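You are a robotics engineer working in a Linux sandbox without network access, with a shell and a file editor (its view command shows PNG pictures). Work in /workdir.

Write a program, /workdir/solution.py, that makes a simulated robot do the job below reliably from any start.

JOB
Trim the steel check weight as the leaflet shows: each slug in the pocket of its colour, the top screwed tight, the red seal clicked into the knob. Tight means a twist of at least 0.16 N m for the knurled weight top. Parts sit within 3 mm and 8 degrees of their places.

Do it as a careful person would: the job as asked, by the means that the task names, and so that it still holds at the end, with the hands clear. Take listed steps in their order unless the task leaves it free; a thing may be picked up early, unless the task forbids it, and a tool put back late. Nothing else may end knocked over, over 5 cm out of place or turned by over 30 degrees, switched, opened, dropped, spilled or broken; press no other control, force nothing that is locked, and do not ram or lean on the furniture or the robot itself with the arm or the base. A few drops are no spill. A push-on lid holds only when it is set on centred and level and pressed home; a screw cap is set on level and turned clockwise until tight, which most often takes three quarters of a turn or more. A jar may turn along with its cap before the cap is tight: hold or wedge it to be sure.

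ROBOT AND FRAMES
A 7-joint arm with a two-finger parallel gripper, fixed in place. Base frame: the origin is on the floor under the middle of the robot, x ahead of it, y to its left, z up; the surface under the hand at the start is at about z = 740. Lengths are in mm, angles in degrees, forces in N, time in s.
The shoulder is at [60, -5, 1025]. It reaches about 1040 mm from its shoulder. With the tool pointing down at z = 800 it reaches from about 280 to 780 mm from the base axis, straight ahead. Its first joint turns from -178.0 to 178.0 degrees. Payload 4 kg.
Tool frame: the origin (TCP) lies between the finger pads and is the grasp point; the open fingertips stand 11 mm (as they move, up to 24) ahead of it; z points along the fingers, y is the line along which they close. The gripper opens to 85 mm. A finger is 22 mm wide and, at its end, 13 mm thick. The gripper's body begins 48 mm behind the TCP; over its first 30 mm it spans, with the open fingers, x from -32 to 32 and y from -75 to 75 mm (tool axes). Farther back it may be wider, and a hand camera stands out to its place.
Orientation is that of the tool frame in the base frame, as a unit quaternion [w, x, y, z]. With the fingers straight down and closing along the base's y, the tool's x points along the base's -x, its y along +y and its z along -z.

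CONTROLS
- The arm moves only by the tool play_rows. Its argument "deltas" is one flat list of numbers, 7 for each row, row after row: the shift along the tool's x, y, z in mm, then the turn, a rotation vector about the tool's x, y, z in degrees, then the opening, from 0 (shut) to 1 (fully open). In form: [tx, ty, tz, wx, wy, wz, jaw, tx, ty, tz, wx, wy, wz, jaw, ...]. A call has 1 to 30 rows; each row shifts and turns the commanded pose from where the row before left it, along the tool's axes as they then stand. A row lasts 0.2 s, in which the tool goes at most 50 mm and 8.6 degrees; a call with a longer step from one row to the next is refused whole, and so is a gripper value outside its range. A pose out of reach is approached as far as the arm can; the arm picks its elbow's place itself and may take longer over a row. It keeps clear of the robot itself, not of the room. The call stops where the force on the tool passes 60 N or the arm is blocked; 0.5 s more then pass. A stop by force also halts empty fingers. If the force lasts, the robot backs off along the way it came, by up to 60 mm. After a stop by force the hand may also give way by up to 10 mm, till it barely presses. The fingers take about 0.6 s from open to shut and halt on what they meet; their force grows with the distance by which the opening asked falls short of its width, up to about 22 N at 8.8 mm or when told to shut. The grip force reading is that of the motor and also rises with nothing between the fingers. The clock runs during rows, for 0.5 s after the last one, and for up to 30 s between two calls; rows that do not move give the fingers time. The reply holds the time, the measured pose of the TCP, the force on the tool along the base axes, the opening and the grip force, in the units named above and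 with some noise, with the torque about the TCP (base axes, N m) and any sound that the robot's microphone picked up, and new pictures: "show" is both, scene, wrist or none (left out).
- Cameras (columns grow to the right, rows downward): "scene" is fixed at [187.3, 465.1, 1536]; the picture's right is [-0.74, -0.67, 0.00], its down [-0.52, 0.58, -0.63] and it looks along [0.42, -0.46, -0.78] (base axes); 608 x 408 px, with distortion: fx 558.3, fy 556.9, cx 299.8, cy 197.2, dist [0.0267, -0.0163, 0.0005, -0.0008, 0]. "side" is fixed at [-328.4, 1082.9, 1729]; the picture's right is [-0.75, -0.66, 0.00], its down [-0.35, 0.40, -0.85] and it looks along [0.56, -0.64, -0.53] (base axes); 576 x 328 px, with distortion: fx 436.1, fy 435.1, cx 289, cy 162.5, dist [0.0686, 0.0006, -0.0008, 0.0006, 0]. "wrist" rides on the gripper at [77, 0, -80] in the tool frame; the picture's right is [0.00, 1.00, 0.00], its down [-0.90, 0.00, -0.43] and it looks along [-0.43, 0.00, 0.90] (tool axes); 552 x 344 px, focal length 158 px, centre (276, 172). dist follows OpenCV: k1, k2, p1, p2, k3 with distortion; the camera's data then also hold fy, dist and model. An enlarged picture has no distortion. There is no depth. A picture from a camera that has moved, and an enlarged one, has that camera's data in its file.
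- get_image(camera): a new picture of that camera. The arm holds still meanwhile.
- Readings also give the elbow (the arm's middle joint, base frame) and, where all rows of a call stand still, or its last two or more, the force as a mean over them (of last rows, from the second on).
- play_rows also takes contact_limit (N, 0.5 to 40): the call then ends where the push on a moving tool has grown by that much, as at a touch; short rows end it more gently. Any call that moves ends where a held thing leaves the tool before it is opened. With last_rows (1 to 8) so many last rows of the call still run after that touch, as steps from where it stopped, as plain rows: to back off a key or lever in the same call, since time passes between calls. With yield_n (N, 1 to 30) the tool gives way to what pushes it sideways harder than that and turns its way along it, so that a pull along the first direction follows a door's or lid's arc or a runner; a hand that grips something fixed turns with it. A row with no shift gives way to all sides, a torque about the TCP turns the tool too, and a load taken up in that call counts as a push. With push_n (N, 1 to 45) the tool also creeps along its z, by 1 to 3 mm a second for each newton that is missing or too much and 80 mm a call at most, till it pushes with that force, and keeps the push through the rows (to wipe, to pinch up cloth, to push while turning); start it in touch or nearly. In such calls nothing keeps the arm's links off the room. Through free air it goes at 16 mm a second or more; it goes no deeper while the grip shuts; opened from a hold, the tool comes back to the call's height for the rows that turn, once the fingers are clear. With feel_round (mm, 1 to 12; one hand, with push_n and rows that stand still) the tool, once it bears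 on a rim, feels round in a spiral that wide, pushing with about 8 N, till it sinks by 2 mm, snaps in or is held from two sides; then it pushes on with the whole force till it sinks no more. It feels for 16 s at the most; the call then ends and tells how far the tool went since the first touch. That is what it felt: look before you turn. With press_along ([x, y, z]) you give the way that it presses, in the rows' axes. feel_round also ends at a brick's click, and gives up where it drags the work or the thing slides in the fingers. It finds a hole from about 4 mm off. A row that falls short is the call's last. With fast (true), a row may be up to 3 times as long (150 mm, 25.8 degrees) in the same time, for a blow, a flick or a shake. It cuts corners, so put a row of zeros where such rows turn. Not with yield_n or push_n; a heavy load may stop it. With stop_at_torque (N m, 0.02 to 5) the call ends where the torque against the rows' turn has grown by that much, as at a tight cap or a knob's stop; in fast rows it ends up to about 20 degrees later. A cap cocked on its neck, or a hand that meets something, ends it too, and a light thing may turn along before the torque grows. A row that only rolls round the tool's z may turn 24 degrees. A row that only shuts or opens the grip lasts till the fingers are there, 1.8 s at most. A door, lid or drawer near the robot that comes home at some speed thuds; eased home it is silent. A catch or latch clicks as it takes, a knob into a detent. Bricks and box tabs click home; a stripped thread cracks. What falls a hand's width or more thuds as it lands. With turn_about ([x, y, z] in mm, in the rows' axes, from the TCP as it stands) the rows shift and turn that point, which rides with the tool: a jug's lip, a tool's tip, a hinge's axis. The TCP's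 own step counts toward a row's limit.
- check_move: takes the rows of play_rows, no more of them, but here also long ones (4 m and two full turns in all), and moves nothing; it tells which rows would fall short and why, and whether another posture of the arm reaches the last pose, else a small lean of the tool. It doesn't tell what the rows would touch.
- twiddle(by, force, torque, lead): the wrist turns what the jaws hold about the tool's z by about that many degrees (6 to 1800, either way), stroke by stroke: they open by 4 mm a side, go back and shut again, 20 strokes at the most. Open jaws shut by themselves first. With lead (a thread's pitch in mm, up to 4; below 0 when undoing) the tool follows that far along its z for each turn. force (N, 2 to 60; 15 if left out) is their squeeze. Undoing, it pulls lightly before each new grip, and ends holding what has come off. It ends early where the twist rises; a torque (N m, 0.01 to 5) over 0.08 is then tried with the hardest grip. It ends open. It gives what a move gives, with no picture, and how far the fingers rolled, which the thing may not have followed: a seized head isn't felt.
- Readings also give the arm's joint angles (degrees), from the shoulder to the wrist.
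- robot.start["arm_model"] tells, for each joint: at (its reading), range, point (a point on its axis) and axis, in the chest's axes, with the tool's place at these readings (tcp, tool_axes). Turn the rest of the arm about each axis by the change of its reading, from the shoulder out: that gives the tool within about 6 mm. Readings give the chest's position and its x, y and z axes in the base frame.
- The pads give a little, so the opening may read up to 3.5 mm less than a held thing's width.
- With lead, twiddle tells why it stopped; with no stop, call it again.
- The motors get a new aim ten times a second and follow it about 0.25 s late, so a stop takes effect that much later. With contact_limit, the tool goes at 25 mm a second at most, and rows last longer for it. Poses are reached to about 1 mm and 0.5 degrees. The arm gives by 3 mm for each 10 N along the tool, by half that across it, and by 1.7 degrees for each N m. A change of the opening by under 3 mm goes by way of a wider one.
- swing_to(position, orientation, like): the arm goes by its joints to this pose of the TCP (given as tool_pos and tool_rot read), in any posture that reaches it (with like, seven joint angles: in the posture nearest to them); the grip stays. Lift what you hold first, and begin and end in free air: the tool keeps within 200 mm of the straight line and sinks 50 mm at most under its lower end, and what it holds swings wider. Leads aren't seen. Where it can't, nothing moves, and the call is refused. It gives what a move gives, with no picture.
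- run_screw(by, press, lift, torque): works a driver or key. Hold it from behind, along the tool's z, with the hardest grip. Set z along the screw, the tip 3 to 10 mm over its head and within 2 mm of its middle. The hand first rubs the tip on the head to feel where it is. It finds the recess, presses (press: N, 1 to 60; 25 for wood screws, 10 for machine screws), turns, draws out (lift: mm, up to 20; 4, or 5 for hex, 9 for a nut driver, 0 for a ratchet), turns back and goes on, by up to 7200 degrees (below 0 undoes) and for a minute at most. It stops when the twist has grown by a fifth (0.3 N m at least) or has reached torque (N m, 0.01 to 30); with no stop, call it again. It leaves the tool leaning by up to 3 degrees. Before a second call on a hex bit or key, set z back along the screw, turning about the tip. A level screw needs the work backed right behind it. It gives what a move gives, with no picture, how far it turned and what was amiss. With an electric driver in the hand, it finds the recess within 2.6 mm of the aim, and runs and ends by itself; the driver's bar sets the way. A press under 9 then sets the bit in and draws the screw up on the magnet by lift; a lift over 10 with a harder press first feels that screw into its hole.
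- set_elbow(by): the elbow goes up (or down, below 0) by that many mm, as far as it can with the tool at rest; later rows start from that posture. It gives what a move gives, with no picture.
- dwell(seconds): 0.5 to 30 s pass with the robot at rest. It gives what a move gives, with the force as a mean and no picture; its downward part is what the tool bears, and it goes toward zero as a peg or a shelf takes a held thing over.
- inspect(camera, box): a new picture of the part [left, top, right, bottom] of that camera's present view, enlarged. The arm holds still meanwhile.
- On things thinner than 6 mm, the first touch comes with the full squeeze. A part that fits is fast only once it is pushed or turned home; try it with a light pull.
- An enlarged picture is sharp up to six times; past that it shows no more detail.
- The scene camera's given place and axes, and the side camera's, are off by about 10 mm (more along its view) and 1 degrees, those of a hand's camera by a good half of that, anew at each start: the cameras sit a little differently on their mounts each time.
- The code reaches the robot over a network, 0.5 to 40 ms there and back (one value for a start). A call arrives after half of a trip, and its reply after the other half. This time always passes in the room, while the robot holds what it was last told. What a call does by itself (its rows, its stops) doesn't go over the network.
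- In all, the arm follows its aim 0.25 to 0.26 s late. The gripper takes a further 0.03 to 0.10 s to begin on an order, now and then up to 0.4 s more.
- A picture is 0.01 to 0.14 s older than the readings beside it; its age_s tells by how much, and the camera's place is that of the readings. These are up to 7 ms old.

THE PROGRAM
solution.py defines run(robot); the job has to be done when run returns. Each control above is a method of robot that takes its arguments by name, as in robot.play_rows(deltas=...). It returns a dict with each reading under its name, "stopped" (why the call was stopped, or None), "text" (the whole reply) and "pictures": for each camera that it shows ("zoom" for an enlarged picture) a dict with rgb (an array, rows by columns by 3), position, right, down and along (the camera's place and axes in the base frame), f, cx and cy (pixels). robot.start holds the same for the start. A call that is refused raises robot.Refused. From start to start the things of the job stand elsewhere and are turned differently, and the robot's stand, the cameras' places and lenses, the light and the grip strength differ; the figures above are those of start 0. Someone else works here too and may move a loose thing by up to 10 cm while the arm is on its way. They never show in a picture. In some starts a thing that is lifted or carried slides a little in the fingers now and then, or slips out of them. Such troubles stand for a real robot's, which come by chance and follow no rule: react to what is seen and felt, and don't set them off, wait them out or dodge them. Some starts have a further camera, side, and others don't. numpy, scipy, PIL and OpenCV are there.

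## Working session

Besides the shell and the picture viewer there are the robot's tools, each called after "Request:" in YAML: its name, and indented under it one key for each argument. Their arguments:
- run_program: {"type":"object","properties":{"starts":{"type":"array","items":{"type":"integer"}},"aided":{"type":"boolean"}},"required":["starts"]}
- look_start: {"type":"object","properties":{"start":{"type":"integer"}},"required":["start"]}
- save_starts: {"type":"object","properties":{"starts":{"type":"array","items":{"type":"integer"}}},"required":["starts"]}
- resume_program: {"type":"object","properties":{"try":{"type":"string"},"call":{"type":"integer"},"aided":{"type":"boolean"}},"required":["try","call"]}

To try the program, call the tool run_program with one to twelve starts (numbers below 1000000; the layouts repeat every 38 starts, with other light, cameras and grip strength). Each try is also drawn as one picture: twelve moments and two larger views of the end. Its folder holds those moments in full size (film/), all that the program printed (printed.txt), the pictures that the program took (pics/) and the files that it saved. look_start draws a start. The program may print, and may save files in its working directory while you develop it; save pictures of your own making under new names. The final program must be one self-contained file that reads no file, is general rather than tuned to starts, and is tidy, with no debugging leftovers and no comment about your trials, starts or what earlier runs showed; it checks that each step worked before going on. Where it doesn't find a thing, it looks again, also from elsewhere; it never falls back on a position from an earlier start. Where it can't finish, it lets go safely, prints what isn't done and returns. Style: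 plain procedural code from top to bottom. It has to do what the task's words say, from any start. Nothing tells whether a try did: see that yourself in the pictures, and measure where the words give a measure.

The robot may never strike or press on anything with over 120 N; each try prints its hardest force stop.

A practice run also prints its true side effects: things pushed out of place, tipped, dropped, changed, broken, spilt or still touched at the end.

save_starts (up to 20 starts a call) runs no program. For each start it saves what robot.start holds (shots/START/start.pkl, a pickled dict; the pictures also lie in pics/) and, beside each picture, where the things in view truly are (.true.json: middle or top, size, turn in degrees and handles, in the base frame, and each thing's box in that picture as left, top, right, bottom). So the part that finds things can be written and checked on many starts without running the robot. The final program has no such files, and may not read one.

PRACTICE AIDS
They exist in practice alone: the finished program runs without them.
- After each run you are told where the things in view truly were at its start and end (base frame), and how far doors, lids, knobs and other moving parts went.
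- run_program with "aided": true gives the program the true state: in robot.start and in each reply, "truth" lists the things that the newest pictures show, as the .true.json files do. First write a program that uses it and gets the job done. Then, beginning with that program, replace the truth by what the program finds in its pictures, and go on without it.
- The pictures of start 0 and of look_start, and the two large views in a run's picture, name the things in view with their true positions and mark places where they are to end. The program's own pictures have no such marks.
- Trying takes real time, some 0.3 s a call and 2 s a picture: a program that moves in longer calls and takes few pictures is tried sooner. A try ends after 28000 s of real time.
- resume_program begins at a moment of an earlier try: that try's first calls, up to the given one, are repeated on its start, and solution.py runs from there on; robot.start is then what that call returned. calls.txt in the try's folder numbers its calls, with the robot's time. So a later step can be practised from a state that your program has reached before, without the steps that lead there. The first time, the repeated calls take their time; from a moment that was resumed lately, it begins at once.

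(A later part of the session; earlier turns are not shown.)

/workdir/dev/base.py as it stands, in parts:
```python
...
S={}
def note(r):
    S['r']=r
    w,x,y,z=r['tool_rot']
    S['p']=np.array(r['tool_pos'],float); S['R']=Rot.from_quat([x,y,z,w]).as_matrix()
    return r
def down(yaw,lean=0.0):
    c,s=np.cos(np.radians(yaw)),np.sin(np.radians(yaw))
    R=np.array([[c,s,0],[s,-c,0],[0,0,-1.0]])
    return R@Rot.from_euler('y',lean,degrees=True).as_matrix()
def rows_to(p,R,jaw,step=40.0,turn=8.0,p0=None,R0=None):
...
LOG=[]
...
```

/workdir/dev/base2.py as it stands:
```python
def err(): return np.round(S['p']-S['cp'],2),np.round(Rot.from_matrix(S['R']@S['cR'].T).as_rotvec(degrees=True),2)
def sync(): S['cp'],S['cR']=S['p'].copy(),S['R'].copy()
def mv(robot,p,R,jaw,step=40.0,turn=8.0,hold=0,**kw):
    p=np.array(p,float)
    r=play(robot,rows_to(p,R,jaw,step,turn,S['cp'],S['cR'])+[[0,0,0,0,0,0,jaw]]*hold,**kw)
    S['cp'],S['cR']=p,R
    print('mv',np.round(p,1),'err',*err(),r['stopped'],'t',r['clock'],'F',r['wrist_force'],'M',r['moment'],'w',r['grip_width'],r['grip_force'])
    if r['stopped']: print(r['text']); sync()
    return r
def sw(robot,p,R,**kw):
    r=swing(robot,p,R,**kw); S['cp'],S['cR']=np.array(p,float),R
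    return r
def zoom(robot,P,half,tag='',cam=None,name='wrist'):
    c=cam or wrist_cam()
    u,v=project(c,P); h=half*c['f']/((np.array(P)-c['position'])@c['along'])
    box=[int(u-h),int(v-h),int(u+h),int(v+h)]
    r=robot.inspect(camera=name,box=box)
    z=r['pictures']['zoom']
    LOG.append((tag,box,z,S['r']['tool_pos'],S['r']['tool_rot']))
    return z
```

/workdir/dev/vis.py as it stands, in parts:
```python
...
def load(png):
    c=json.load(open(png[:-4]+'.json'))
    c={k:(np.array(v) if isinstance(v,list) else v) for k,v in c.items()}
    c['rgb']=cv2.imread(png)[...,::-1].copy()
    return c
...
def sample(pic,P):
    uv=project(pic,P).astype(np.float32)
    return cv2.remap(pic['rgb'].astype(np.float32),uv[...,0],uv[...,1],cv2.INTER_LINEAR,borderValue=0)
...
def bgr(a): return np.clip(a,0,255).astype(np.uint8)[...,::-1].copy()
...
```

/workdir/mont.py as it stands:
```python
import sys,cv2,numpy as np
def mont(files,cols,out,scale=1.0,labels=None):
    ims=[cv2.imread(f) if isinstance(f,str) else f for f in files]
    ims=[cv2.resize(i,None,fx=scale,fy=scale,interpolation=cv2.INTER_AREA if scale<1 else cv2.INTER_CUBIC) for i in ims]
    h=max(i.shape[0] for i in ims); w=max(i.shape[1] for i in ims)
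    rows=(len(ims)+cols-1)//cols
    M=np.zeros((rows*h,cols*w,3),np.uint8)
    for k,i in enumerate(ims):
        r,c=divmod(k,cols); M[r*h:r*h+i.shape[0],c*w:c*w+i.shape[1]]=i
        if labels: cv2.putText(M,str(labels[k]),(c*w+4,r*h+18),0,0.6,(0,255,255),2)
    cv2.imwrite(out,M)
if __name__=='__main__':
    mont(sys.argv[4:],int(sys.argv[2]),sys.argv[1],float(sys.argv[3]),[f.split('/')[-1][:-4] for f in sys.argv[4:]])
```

View /workdir/v/a.png

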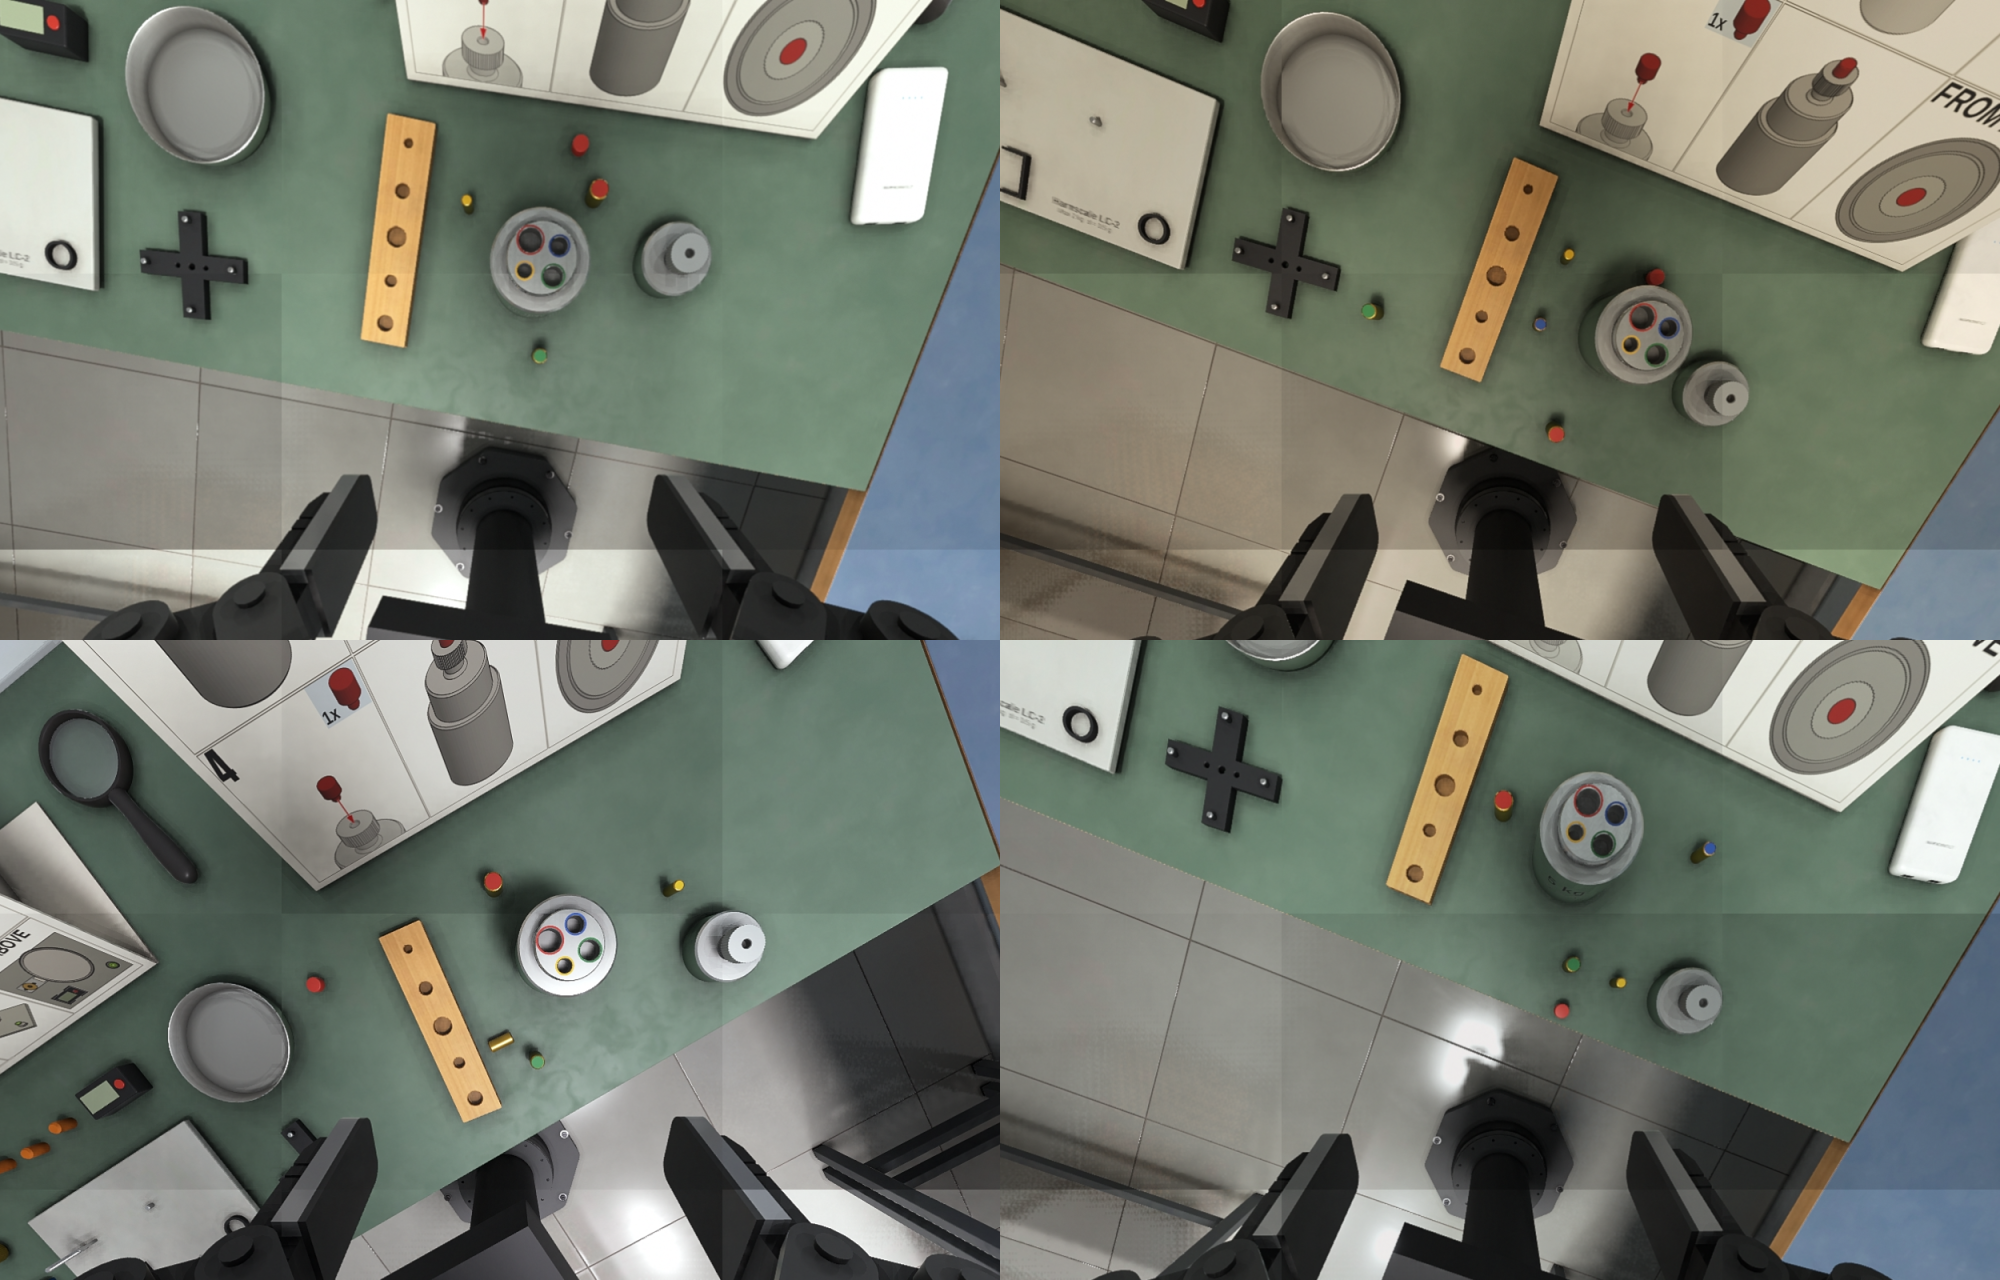

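```bash
cd /workdir; cat > dev/e5.py <<'E'
def run(robot):
    note(robot.start); sync()
    P=np.array([867,288,754.])
    sw(robot,np.array([600,380,1050.]),down(10,20),like=[30,20,0,80,0,70,0])
    robot.dwell(seconds=0.5)
    zoom(robot,P,150)
    mv(robot,[700,400,900],down(0,35),0.3,hold=2)
    zoom(robot,P,100)
    c=robot.start['pictures']['scene']
    mv(robot,[560,100,930],down(0,0),0.25,hold=2)
    zoom(robot,S['p']+[0,0,90],140,cam=c,name='scene')
    mv(robot,[560,100,930],down(80,0),0.25,hold=2)
    zoom(robot,S['p']+[0,0,90],140,cam=c,name='scene')
    c=robot.start['pictures']['side']
    zoom(robot,S['p']+[0,0,90],160,cam=c,name='side')
    mv(robot,[560,100,930],down(0,0),0.25,hold=2)
    zoom(robot,S['p']+[0,0,90],160,cam=c,name='side')
    for p,R in (([867-12,288,790],down(18,30)),([867-12,288,790],down(18,20)),([867-12,288,790],down(0,40)),([867-12,288,790],down(-20,40)),([867-12,288,790],down(0,0))):
        rows=rows_to(np.array(p,float),R,0.3,400,90,S['cp'],S['cR'])
        r=robot.check_move(deltas=[float(v) for row in rows for v in row]); print(r)
    print(robot.get_image(camera='scene')['truth'])
E
cat dev/base.py dev/base2.py dev/e5.py > solution.py
```

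```text
(no output)
```

Request:
run_program:
  starts: [3]
  aided: true

```text
start 3: the program ran to its end; ended at 20 s after 18 calls; force stops 0; side effects: none; picture: runs/007_start3/film.png
truly, at the start (base frame, mm): red tipped slug middle [724.0, 43.0, 754.0], turned 155.0 degrees; blue tipped slug middle [867.0, 288.0, 754.0], turned -78.0 degrees; green tipped slug middle [552.0, 68.0, 754.0], turned 150.0 degrees; yellow tipped slug middle [690.0, 172.0, 754.0], turned -66.0 degrees; knurled weight top middle [675.0, -50.0, 768.0], turned -50.0 degrees; red seal middle [766.0, 70.0, 748.0], turned -46.0 degrees; pan carrier middle [575.0, 455.0, 748.0], turned -85.0 degrees
truly, at the end (base frame, mm): red tipped slug middle [724.0, 43.0, 754.0], turned 155.0 degrees; blue tipped slug middle [867.0, 288.0, 754.0], turned -78.0 degrees; green tipped slug middle [552.0, 68.0, 754.0], turned 150.0 degrees; yellow tipped slug middle [690.0, 172.0, 754.0], turned -66.0 degrees; knurled weight top middle [675.0, -50.0, 768.0], turned -50.0 degrees; red seal middle [766.0, 70.0, 748.0], turned -46.0 degrees; check weight body middle [635.0, 90.0, 788.0], turned -90.0 degrees; slug holder middle [645.0, 240.0, 747.0], turned -90.0 degrees; check weight leaflet middle [904.0, 48.0, 873.0], turned -87.0 degrees; pan carrier middle [575.0, 455.0, 748.0], turned -85.0 degrees; round pan middle [740.0, 445.0, 753.0], turned 0.0 degrees
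foot_top_z': [740.0, 796.0]}, {'name': 'red seal', 'centre': [766.0, 70.0, 748.0], 'size': [16.0, 16.0, 17.0], 'yaw': -46.0, 'tilt': 0, 'foot_top_z': [740.0, 757.0]}, {'name': 'check weight body', 'centre': [635.0, 90.0, 788.0], 'size': [90.0, 90.0, 96.0], 'yaw': -90.0, 'tilt': 0, 'foot_top_z': [740.0, 836.0]}, {'name': 'slug holder', 'centre': [645.0, 240.0, 747.0], 'size': [48.0, 224.0, 15.0], 'yaw': -90.0, 'tilt': 0, 'foot_top_z': [740.0, 755.0]}, {'name': 'check weight leaflet', 'centre': [904.0, 48.0, 873.0], 'size': [420.0, 193.0, 265.0], 'yaw': -87.0, 'tilt': 0, 'foot_top_z': [740.0, 1005.0]}, {'name': 'pan carrier', 'centre': [575.0, 455.0, 748.0], 'size': [110.0, 110.0, 16.0], 'yaw': -85.0, 'tilt': 0, 'foot_top_z': [740.0, 756.0]}, {'name': 'round pan', 'centre': [740.0, 445.0, 753.0], 'size': [132.0, 129.0, 26.0], 'yaw': 0.0, 'tilt': 0, 'foot_top_z': [740.0, 766.0]}], 'pictures': {}}
[{'name': 'red tipped slug', 'centre': [724.0, 43.0, 754.0], 'size': [19.0, 19.0, 28.0], 'yaw': 155.0, 'tilt': 0, 'foot_top_z': [740.0, 768.0]}, {'name': 'blue tipped slug', 'centre': [867.0, 288.0, 754.0], 'size': [13.0, 13.0, 28.0], 'yaw': -78.0, 'tilt': 0, 'foot_top_z': [740.0, 768.0]}, {'name': 'green tipped slug', 'centre': [552.0, 68.0, 754.0], 'size': [16.0, 16.0, 28.0], 'yaw': 150.0, 'tilt': 0, 'foot_top_z': [740.0, 768.0]}, {'name': 'yellow tipped slug', 'centre': [690.0, 172.0, 754.0], 'size': [11.0, 11.0, 28.0], 'yaw': -66.0, 'tilt': 0, 'foot_top_z': [740.0, 768.0]}, {'name': 'knurled weight top', 'centre': [675.0, -50.0, 768.0], 'size': [72.0, 72.0, 56.0], 'yaw': -50.0, 'tilt': 0, 'foot_top_z': [740.0, 796.0]}, {'name': 'red seal', 'centre': [766.0, 70.0, 748.0], 'size': [16.0, 16.0, 17.0], 'yaw': -46.0, 'tilt': 0, 'foot_top_z': [740.0, 757.0]}, {'name': 'check weight body',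 'centre': [635.0, 90.0, 788.0], 'size': [90.0, 90.0, 96.0], 'yaw': -90.0, 'tilt': 0, 'foot_top_z': [740.0, 836.0]}, {'name': 'slug holder', 'centre': [645.0, 240.0, 747.0], 'size': [48.0, 224.0, 15.0], 'yaw': -90.0, 'tilt': 0, 'foot_top_z': [740.0, 755.0]}, {'name': 'check weight leaflet', 'centre': [904.0, 48.0, 873.0], 'size': [420.0, 193.0, 265.0], 'yaw': -87.0, 'tilt': 0, 'foot_top_z': [740.0, 1005.0]}, {'name': 'pan carrier', 'centre': [575.0, 455.0, 748.0], 'size': [110.0, 110.0, 16.0], 'yaw': -85.0, 'tilt': 0, 'foot_top_z': [740.0, 756.0]}, {'name': 'round pan', 'centre': [740.0, 445.0, 753.0], 'size': [132.0, 129.0, 26.0], 'yaw': 0.0, 'tilt': 0, 'foot_top_z': [740.0, 766.0]}]
```

```bash
cd /workdir; python3 mont.py v/a.png 3 0.9 runs/007_start3/pics/*zoom*.png
```

```text
(no output)
```

View /workdir/v/a.png

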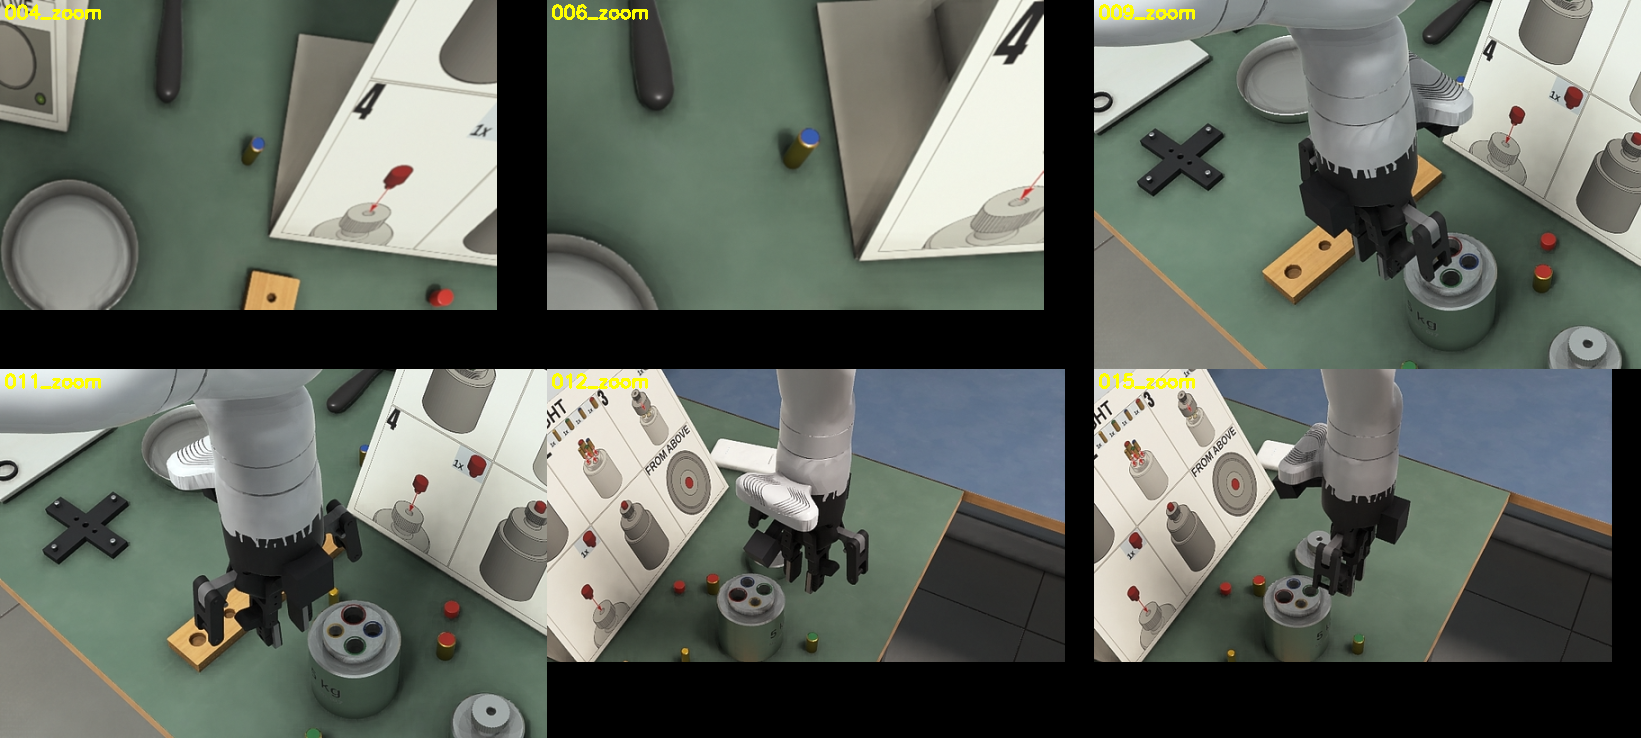

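```bash
cd /workdir; grep -a "would\|reach" runs/007_start3/printed.txt | cut -c1-330; cat > dev/e6.py <<'E'
def run(robot):
    note(robot.start); sync()
    c=robot.start['pictures']['scene']
    a=c['along']; hd=np.degrees(np.arctan2(a[1],a[0]))
    p=c['position']+a*(1050-c['position'][2])/a[2]
    print(p,hd)
    p=np.array([520,60,1000.])
    v=p-c['position']; hd=np.degrees(np.arctan2(v[1],v[0]))
    sw(robot,p,down(hd+180),like=[0,20,0,80,0,70,-60])
    for yaw,jaws in ((hd+180,(1,0.4,0.15)),(hd+270,(0.15,))):
        for j in jaws:
            mv(robot,p,down(yaw),j,hold=6)
            robot.dwell(seconds=1)
            zoom(robot,S['p']+[0,0,80],125,cam=c,name='scene')
    pickle.dump(LOG,open('log.pkl','wb'))
E
cat dev/base.py dev/base2.py dev/e6.py > solution.py; python3 -c "
import pickle
for i in (1,4,8,12,24,32):
    c=pickle.load(open(f'shots/{i}/start.pkl','rb'))['pictures']['scene']; print(i,c['position'],c['along'])"
```

```text
{'stopped': None, 'text': 'every row is in reach', 'every row is in reach': '', 'truth': [{'name': 'red tipped slug', 'centre': [724.0, 43.0, 754.0], 'size': [19.0, 19.0, 28.0], 'yaw': 155.0, 'tilt': 0, 'foot_top_z': [740.0, 768.0]}, {'name': 'blue tipped slug', 'centre': [867.0, 288.0, 754.0], 'size': [13.0, 13.0, 28.0], 'yaw':
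{'stopped': None, 'text': 'would fall short: row 1 (row 1: joint 4 at its end (1 is at the shoulder); short by 9.0 mm and 0.0 degrees; no clear posture reaches the last pose from here; it does with the tool turned by [5.0, -14.0, 0.0] degrees about the base axes)', 'would fall short': 'row 1 (row 1: joint 4 at its end (1 is at t
{'stopped': None, 'text': 'every row is in reach', 'every row is in reach': '', 'truth': [{'name': 'red tipped slug', 'centre': [724.0, 43.0, 754.0], 'size': [19.0, 19.0, 28.0], 'yaw': 155.0, 'tilt': 0, 'foot_top_z': [740.0, 768.0]}, {'name': 'blue tipped slug', 'centre': [867.0, 288.0, 754.0], 'size': [13.0, 13.0, 28.0], 'yaw':
{'stopped': None, 'text': 'every row is in reach', 'every row is in reach': '', 'truth': [{'name': 'red tipped slug', 'centre': [724.0, 43.0, 754.0], 'size': [19.0, 19.0, 28.0], 'yaw': 155.0, 'tilt': 0, 'foot_top_z': [740.0, 768.0]}, {'name': 'blue tipped slug', 'centre': [867.0, 288.0, 754.0], 'size': [13.0, 13.0, 28.0], 'yaw':
{'stopped': None, 'text': 'would fall short: row 1 (row 1: joint 4 at its end (1 is at the shoulder); short by 129.0 mm and 0.0 degrees; no clear posture reaches the last pose from here)', 'would fall short': 'row 1 (row 1: joint 4 at its end (1 is at the shoulder); short by 129.0 mm and 0.0 degrees; no clear posture reaches the
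1 [ 316.6 -535.  1333.5] [ 0.2346  0.831  -0.5044]
4 [  82.6  699.1 1399.5] [ 0.5224 -0.6532 -0.5481]
8 [ 226.9  750.6 1384.6] [ 0.3618 -0.7384 -0.5692]
12 [ 396.9 -534.3 1351.8] [ 0.1565  0.8309 -0.5339]
24 [  72.7 -422.9 1370.2] [ 0.5033  0.6665 -0.55  ]
32 [  13.3 -312.2 1326.8] [ 0.7003  0.5452 -0.4608]
```

Request:
run_program:
  starts: [8]
  aided: true

```text
start 8: the program crashed; ended at 15 s after 4 calls; force stops 0; side effects: none; picture: runs/008_start8/film.png
truly, at the start (base frame, mm): red tipped slug middle [463.0, 212.0, 754.0], turned -140.0 degrees; blue tipped slug middle [517.0, 280.0, 754.0], turned -135.0 degrees; green tipped slug middle [697.0, 139.0, 754.0], turned 10.0 degrees; yellow tipped slug middle [713.0, 293.0, 754.0], turned 60.0 degrees; knurled weight top middle [564.0, -10.0, 768.0], turned 52.0 degrees; red seal middle [576.0, 98.0, 748.0], turned -24.0 degrees; check weight body middle [585.0, 190.0, 788.0], turned -90.0 degrees
truly, at the end (base frame, mm): red tipped slug middle [463.0, 212.0, 754.0], turned -140.0 degrees; blue tipped slug middle [517.0, 280.0, 754.0], turned -135.0 degrees; green tipped slug middle [697.0, 139.0, 754.0], turned 10.0 degrees; yellow tipped slug middle [713.0, 293.0, 754.0], turned 60.0 degrees; knurled weight top middle [564.0, -10.0, 768.0], turned 52.0 degrees; red seal middle [576.0, 98.0, 748.0], turned -24.0 degrees; check weight body middle [585.0, 190.0, 788.0], turned -90.0 degrees; slug holder middle [595.0, 340.0, 747.0], turned -90.0 degrees; check weight leaflet middle [869.0, 173.0, 873.0], turned -91.0 degrees; power bank middle [775.0, -150.0, 748.0], turned -78.0 degrees
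[ 439.58144765  316.53703443 1050.        ] -63.896147138102585
swing [ 520.   60. 1000.] err [ 0.2  0.3 -0.1] None [-29.9, 66.0, -108.1, 84.0, 66.5, 108.9, 50.8]
mv [ 520.   60. 1000.] err [0.2 0.2 0. ] [ 0.06  0.1  -0.15] None t 13.3 F [0.4, 1.1, 0.4] M [0.0, -0.05, -0.03] w 85.4 0.0
Traceback (most recent call last):
  File "solution.py", line 90, in run
    zoom(robot,S['p']+[0,0,80],125,cam=c,name='scene')
    ~~~~^^^^^^^^^^^^^^^^^^^^^^^^^^^^^^^^^^^^^^^^^^^^^^
  File "solution.py", line 73, in zoom
    r=robot.inspect(camera=name,box=box)
Refused: -15 is not a number from 0 to 408
```

```bash
cd /workdir; python3 - <<'E'
import sys; sys.path.insert(0,'/workdir/dev'); sys.path.insert(0,'/workdir')
from vis import *
from mont import mont
from scipy.spatial.transform import Rotation as Rot
L=pickle.load(open('runs/008_start8/log.pkl','rb'))
ims=[]
for k,(tag,box,z,p,q) in enumerate(L):
    R=Rot.from_quat([*q[1:],q[0]]).as_matrix()
    a=np.arange(-130,130,0.55); zz=np.arange(-240,50,0.55)
    A,Z=np.meshgrid(a,zz)
    T=np.stack([A*0,A,Z],-1) if k<3 else np.stack([A,A*0,Z],-1)
    im=bgr(sample(z,np.array(p)+T@R.T)*1.5)
    for v in range(-100,101,50): cv2.line(im,(int((v+130)/.55),0),(int((v+130)/.55),999),(0,255,255),1)
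    for v in range(-200,41,50): cv2.line(im,(0,int((v+240)/.55)),(999,int((v+240)/.55)),(0,255,255),1)
    ims.append(im)
mont(ims,4,'v/a.png')
E
```

```text
Traceback (most recent call last):
  File "<stdin>", line 5, in <module>
FileNotFoundError: [Errno 2] No such file or directory: 'runs/008_start8/log.pkl'
```

View /workdir/v/a.png

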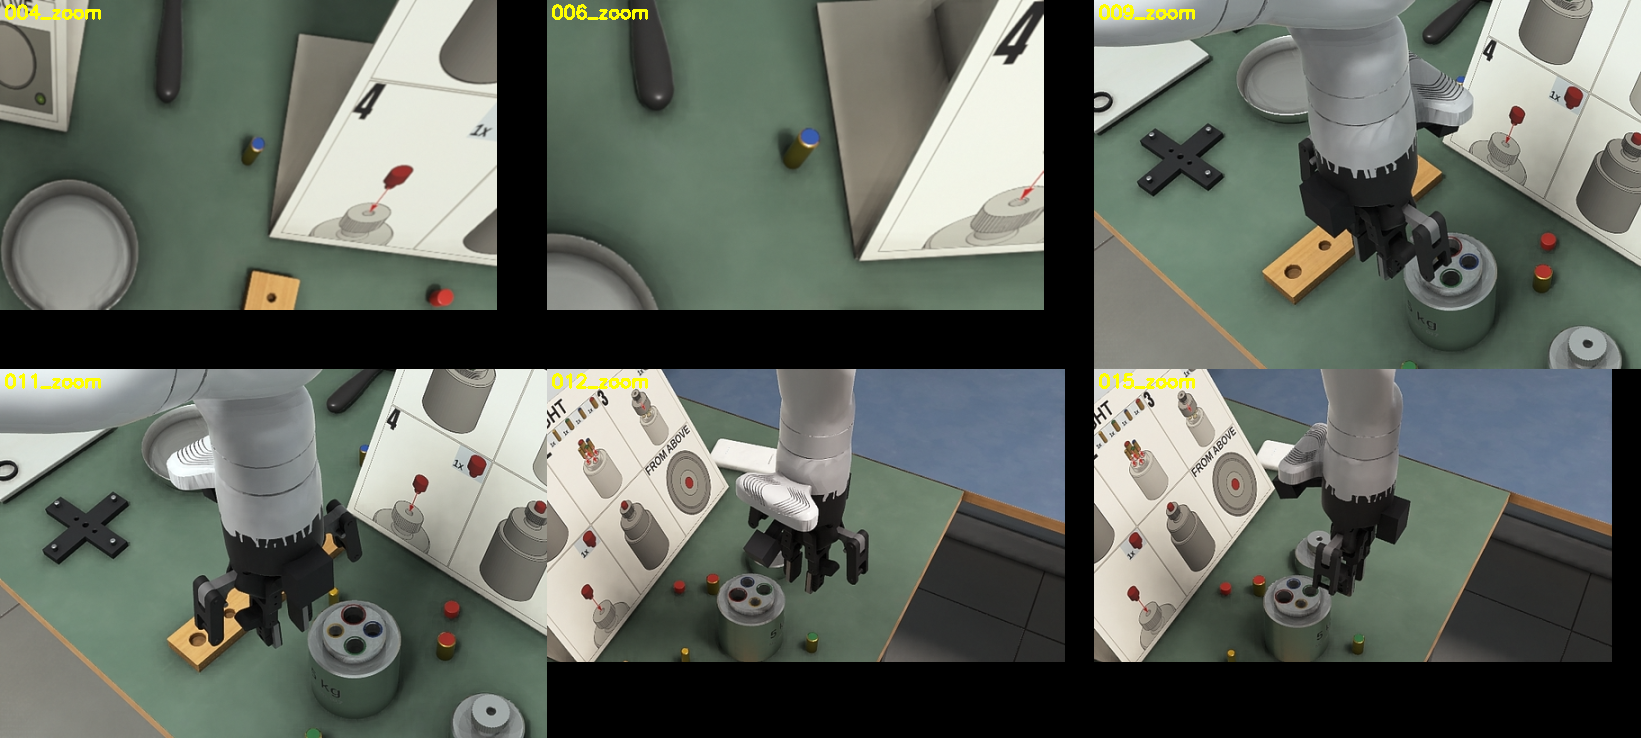

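```bash
cd /workdir; sed -i 's|box=\[int(u-h),int(v-h),int(u+h),int(v+h)\]|box=[max(0,int(u-h)),max(0,int(v-h)),int(u+h),int(v+h)]|' dev/base2.py; sed -i 's|p=np.array(\[520,60,1000.\])|p=np.array([500,60,880.])|; s|like=\[0,20,0,80,0,70,-60\]|like=[7,30,0,95,0,55,108]|; s|hd+270|hd+90|' dev/e6.py; cat dev/base.py dev/base2.py dev/e6.py > solution.py
```

```text
(no output)
```

Request:
run_program:
  starts: [8]
  aided: true

```text
start 8: the program ran to its end; ended at 31 s after 13 calls; force stops 0; side effects: none; picture: runs/009_start8/film.png
truly, at the start (base frame, mm): red tipped slug middle [463.0, 212.0, 754.0], turned -140.0 degrees; blue tipped slug middle [517.0, 280.0, 754.0], turned -135.0 degrees; green tipped slug middle [697.0, 139.0, 754.0], turned 10.0 degrees; yellow tipped slug middle [713.0, 293.0, 754.0], turned 60.0 degrees; knurled weight top middle [564.0, -10.0, 768.0], turned 52.0 degrees; red seal middle [576.0, 98.0, 748.0], turned -24.0 degrees; check weight body middle [585.0, 190.0, 788.0], turned -90.0 degrees
truly, at the end (base frame, mm): red tipped slug middle [463.0, 212.0, 754.0], turned -140.0 degrees; blue tipped slug middle [517.0, 280.0, 754.0], turned -135.0 degrees; green tipped slug middle [697.0, 139.0, 754.0], turned 10.0 degrees; yellow tipped slug middle [713.0, 293.0, 754.0], turned 60.0 degrees; knurled weight top middle [564.0, -10.0, 768.0], turned 52.0 degrees; red seal middle [576.0, 98.0, 748.0], turned -24.0 degrees; check weight body middle [585.0, 190.0, 788.0], turned -90.0 degrees; slug holder middle [595.0, 340.0, 747.0], turned -90.0 degrees; power bank middle [775.0, -150.0, 748.0], turned -78.0 degrees; check weight leaflet middle [869.0, 173.0, 873.0], turned -91.0 degrees
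[ 439.58144765  316.53703443 1050.        ] -63.896147138102585
swing [500.  60. 880.] err [-0.2  0.  -0.2] None [5.5, 29.2, -3.2, 101.1, 2.3, 49.8, 101.8]
mv [500.  60. 880.] err [-0.3 -0.1 -0.3] [-0.09  0.06  0.19] None t 15.9 F [0.7, 0.0, -0.2] M [0.0, -0.01, -0.01] w 85.4 0.1
mv [500.  60. 880.] err [-0.3 -0.1 -0.3] [-0.09  0.06  0.19] None t 19.7 F [-0.4, -0.5, 0.1] M [0.02, -0.03, 0.0] w 33.6 0.1
mv [500.  60. 880.] err [-0.3 -0.1 -0.3] [-0.09  0.06  0.19] None t 23.4 F [-0.2, -0.3, 0.6] M [-0.01, -0.03, 0.02] w 12.5 0.0
mv [500.  60. 880.] err [-0.4  0.  -0.1] [ 0.09  0.13 -0.13] None t 29.0 F [-0.4, 0.2, 0.3] M [-0.02, -0.01, 0.02] w 12.5 0.0
```

```bash
cd /workdir; rm v/a.png; python3 - <<'E'
import sys; sys.path.insert(0,'/workdir/dev'); sys.path.insert(0,'/workdir')
from vis import *
from mont import mont
from scipy.spatial.transform import Rotation as Rot
L=pickle.load(open('runs/009_start8/log.pkl','rb'))
ims=[]
for k,(tag,box,z,p,q) in enumerate(L):
    R=Rot.from_quat([*q[1:],q[0]]).as_matrix()
    a=np.arange(-130,130,0.6); zz=np.arange(-240,50,0.6)
    A,Z=np.meshgrid(a,zz)
    T=np.stack([A*0,A,Z],-1) if k<3 else np.stack([A,A*0,Z],-1)
    im=bgr(sample(z,np.array(p)+T@R.T)*1.5)
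    for v in range(-100,101,50): cv2.line(im,(int((v+130)/.6),0),(int((v+130)/.6),999),(0,255,255),1)
    for v in range(-200,41,50): cv2.line(im,(0,int((v+240)/.6)),(999,int((v+240)/.6)),(0,255,255),1)
    ims.append(im)
mont(ims,4,'v/a.png')
E
```

```text
(no output)
```

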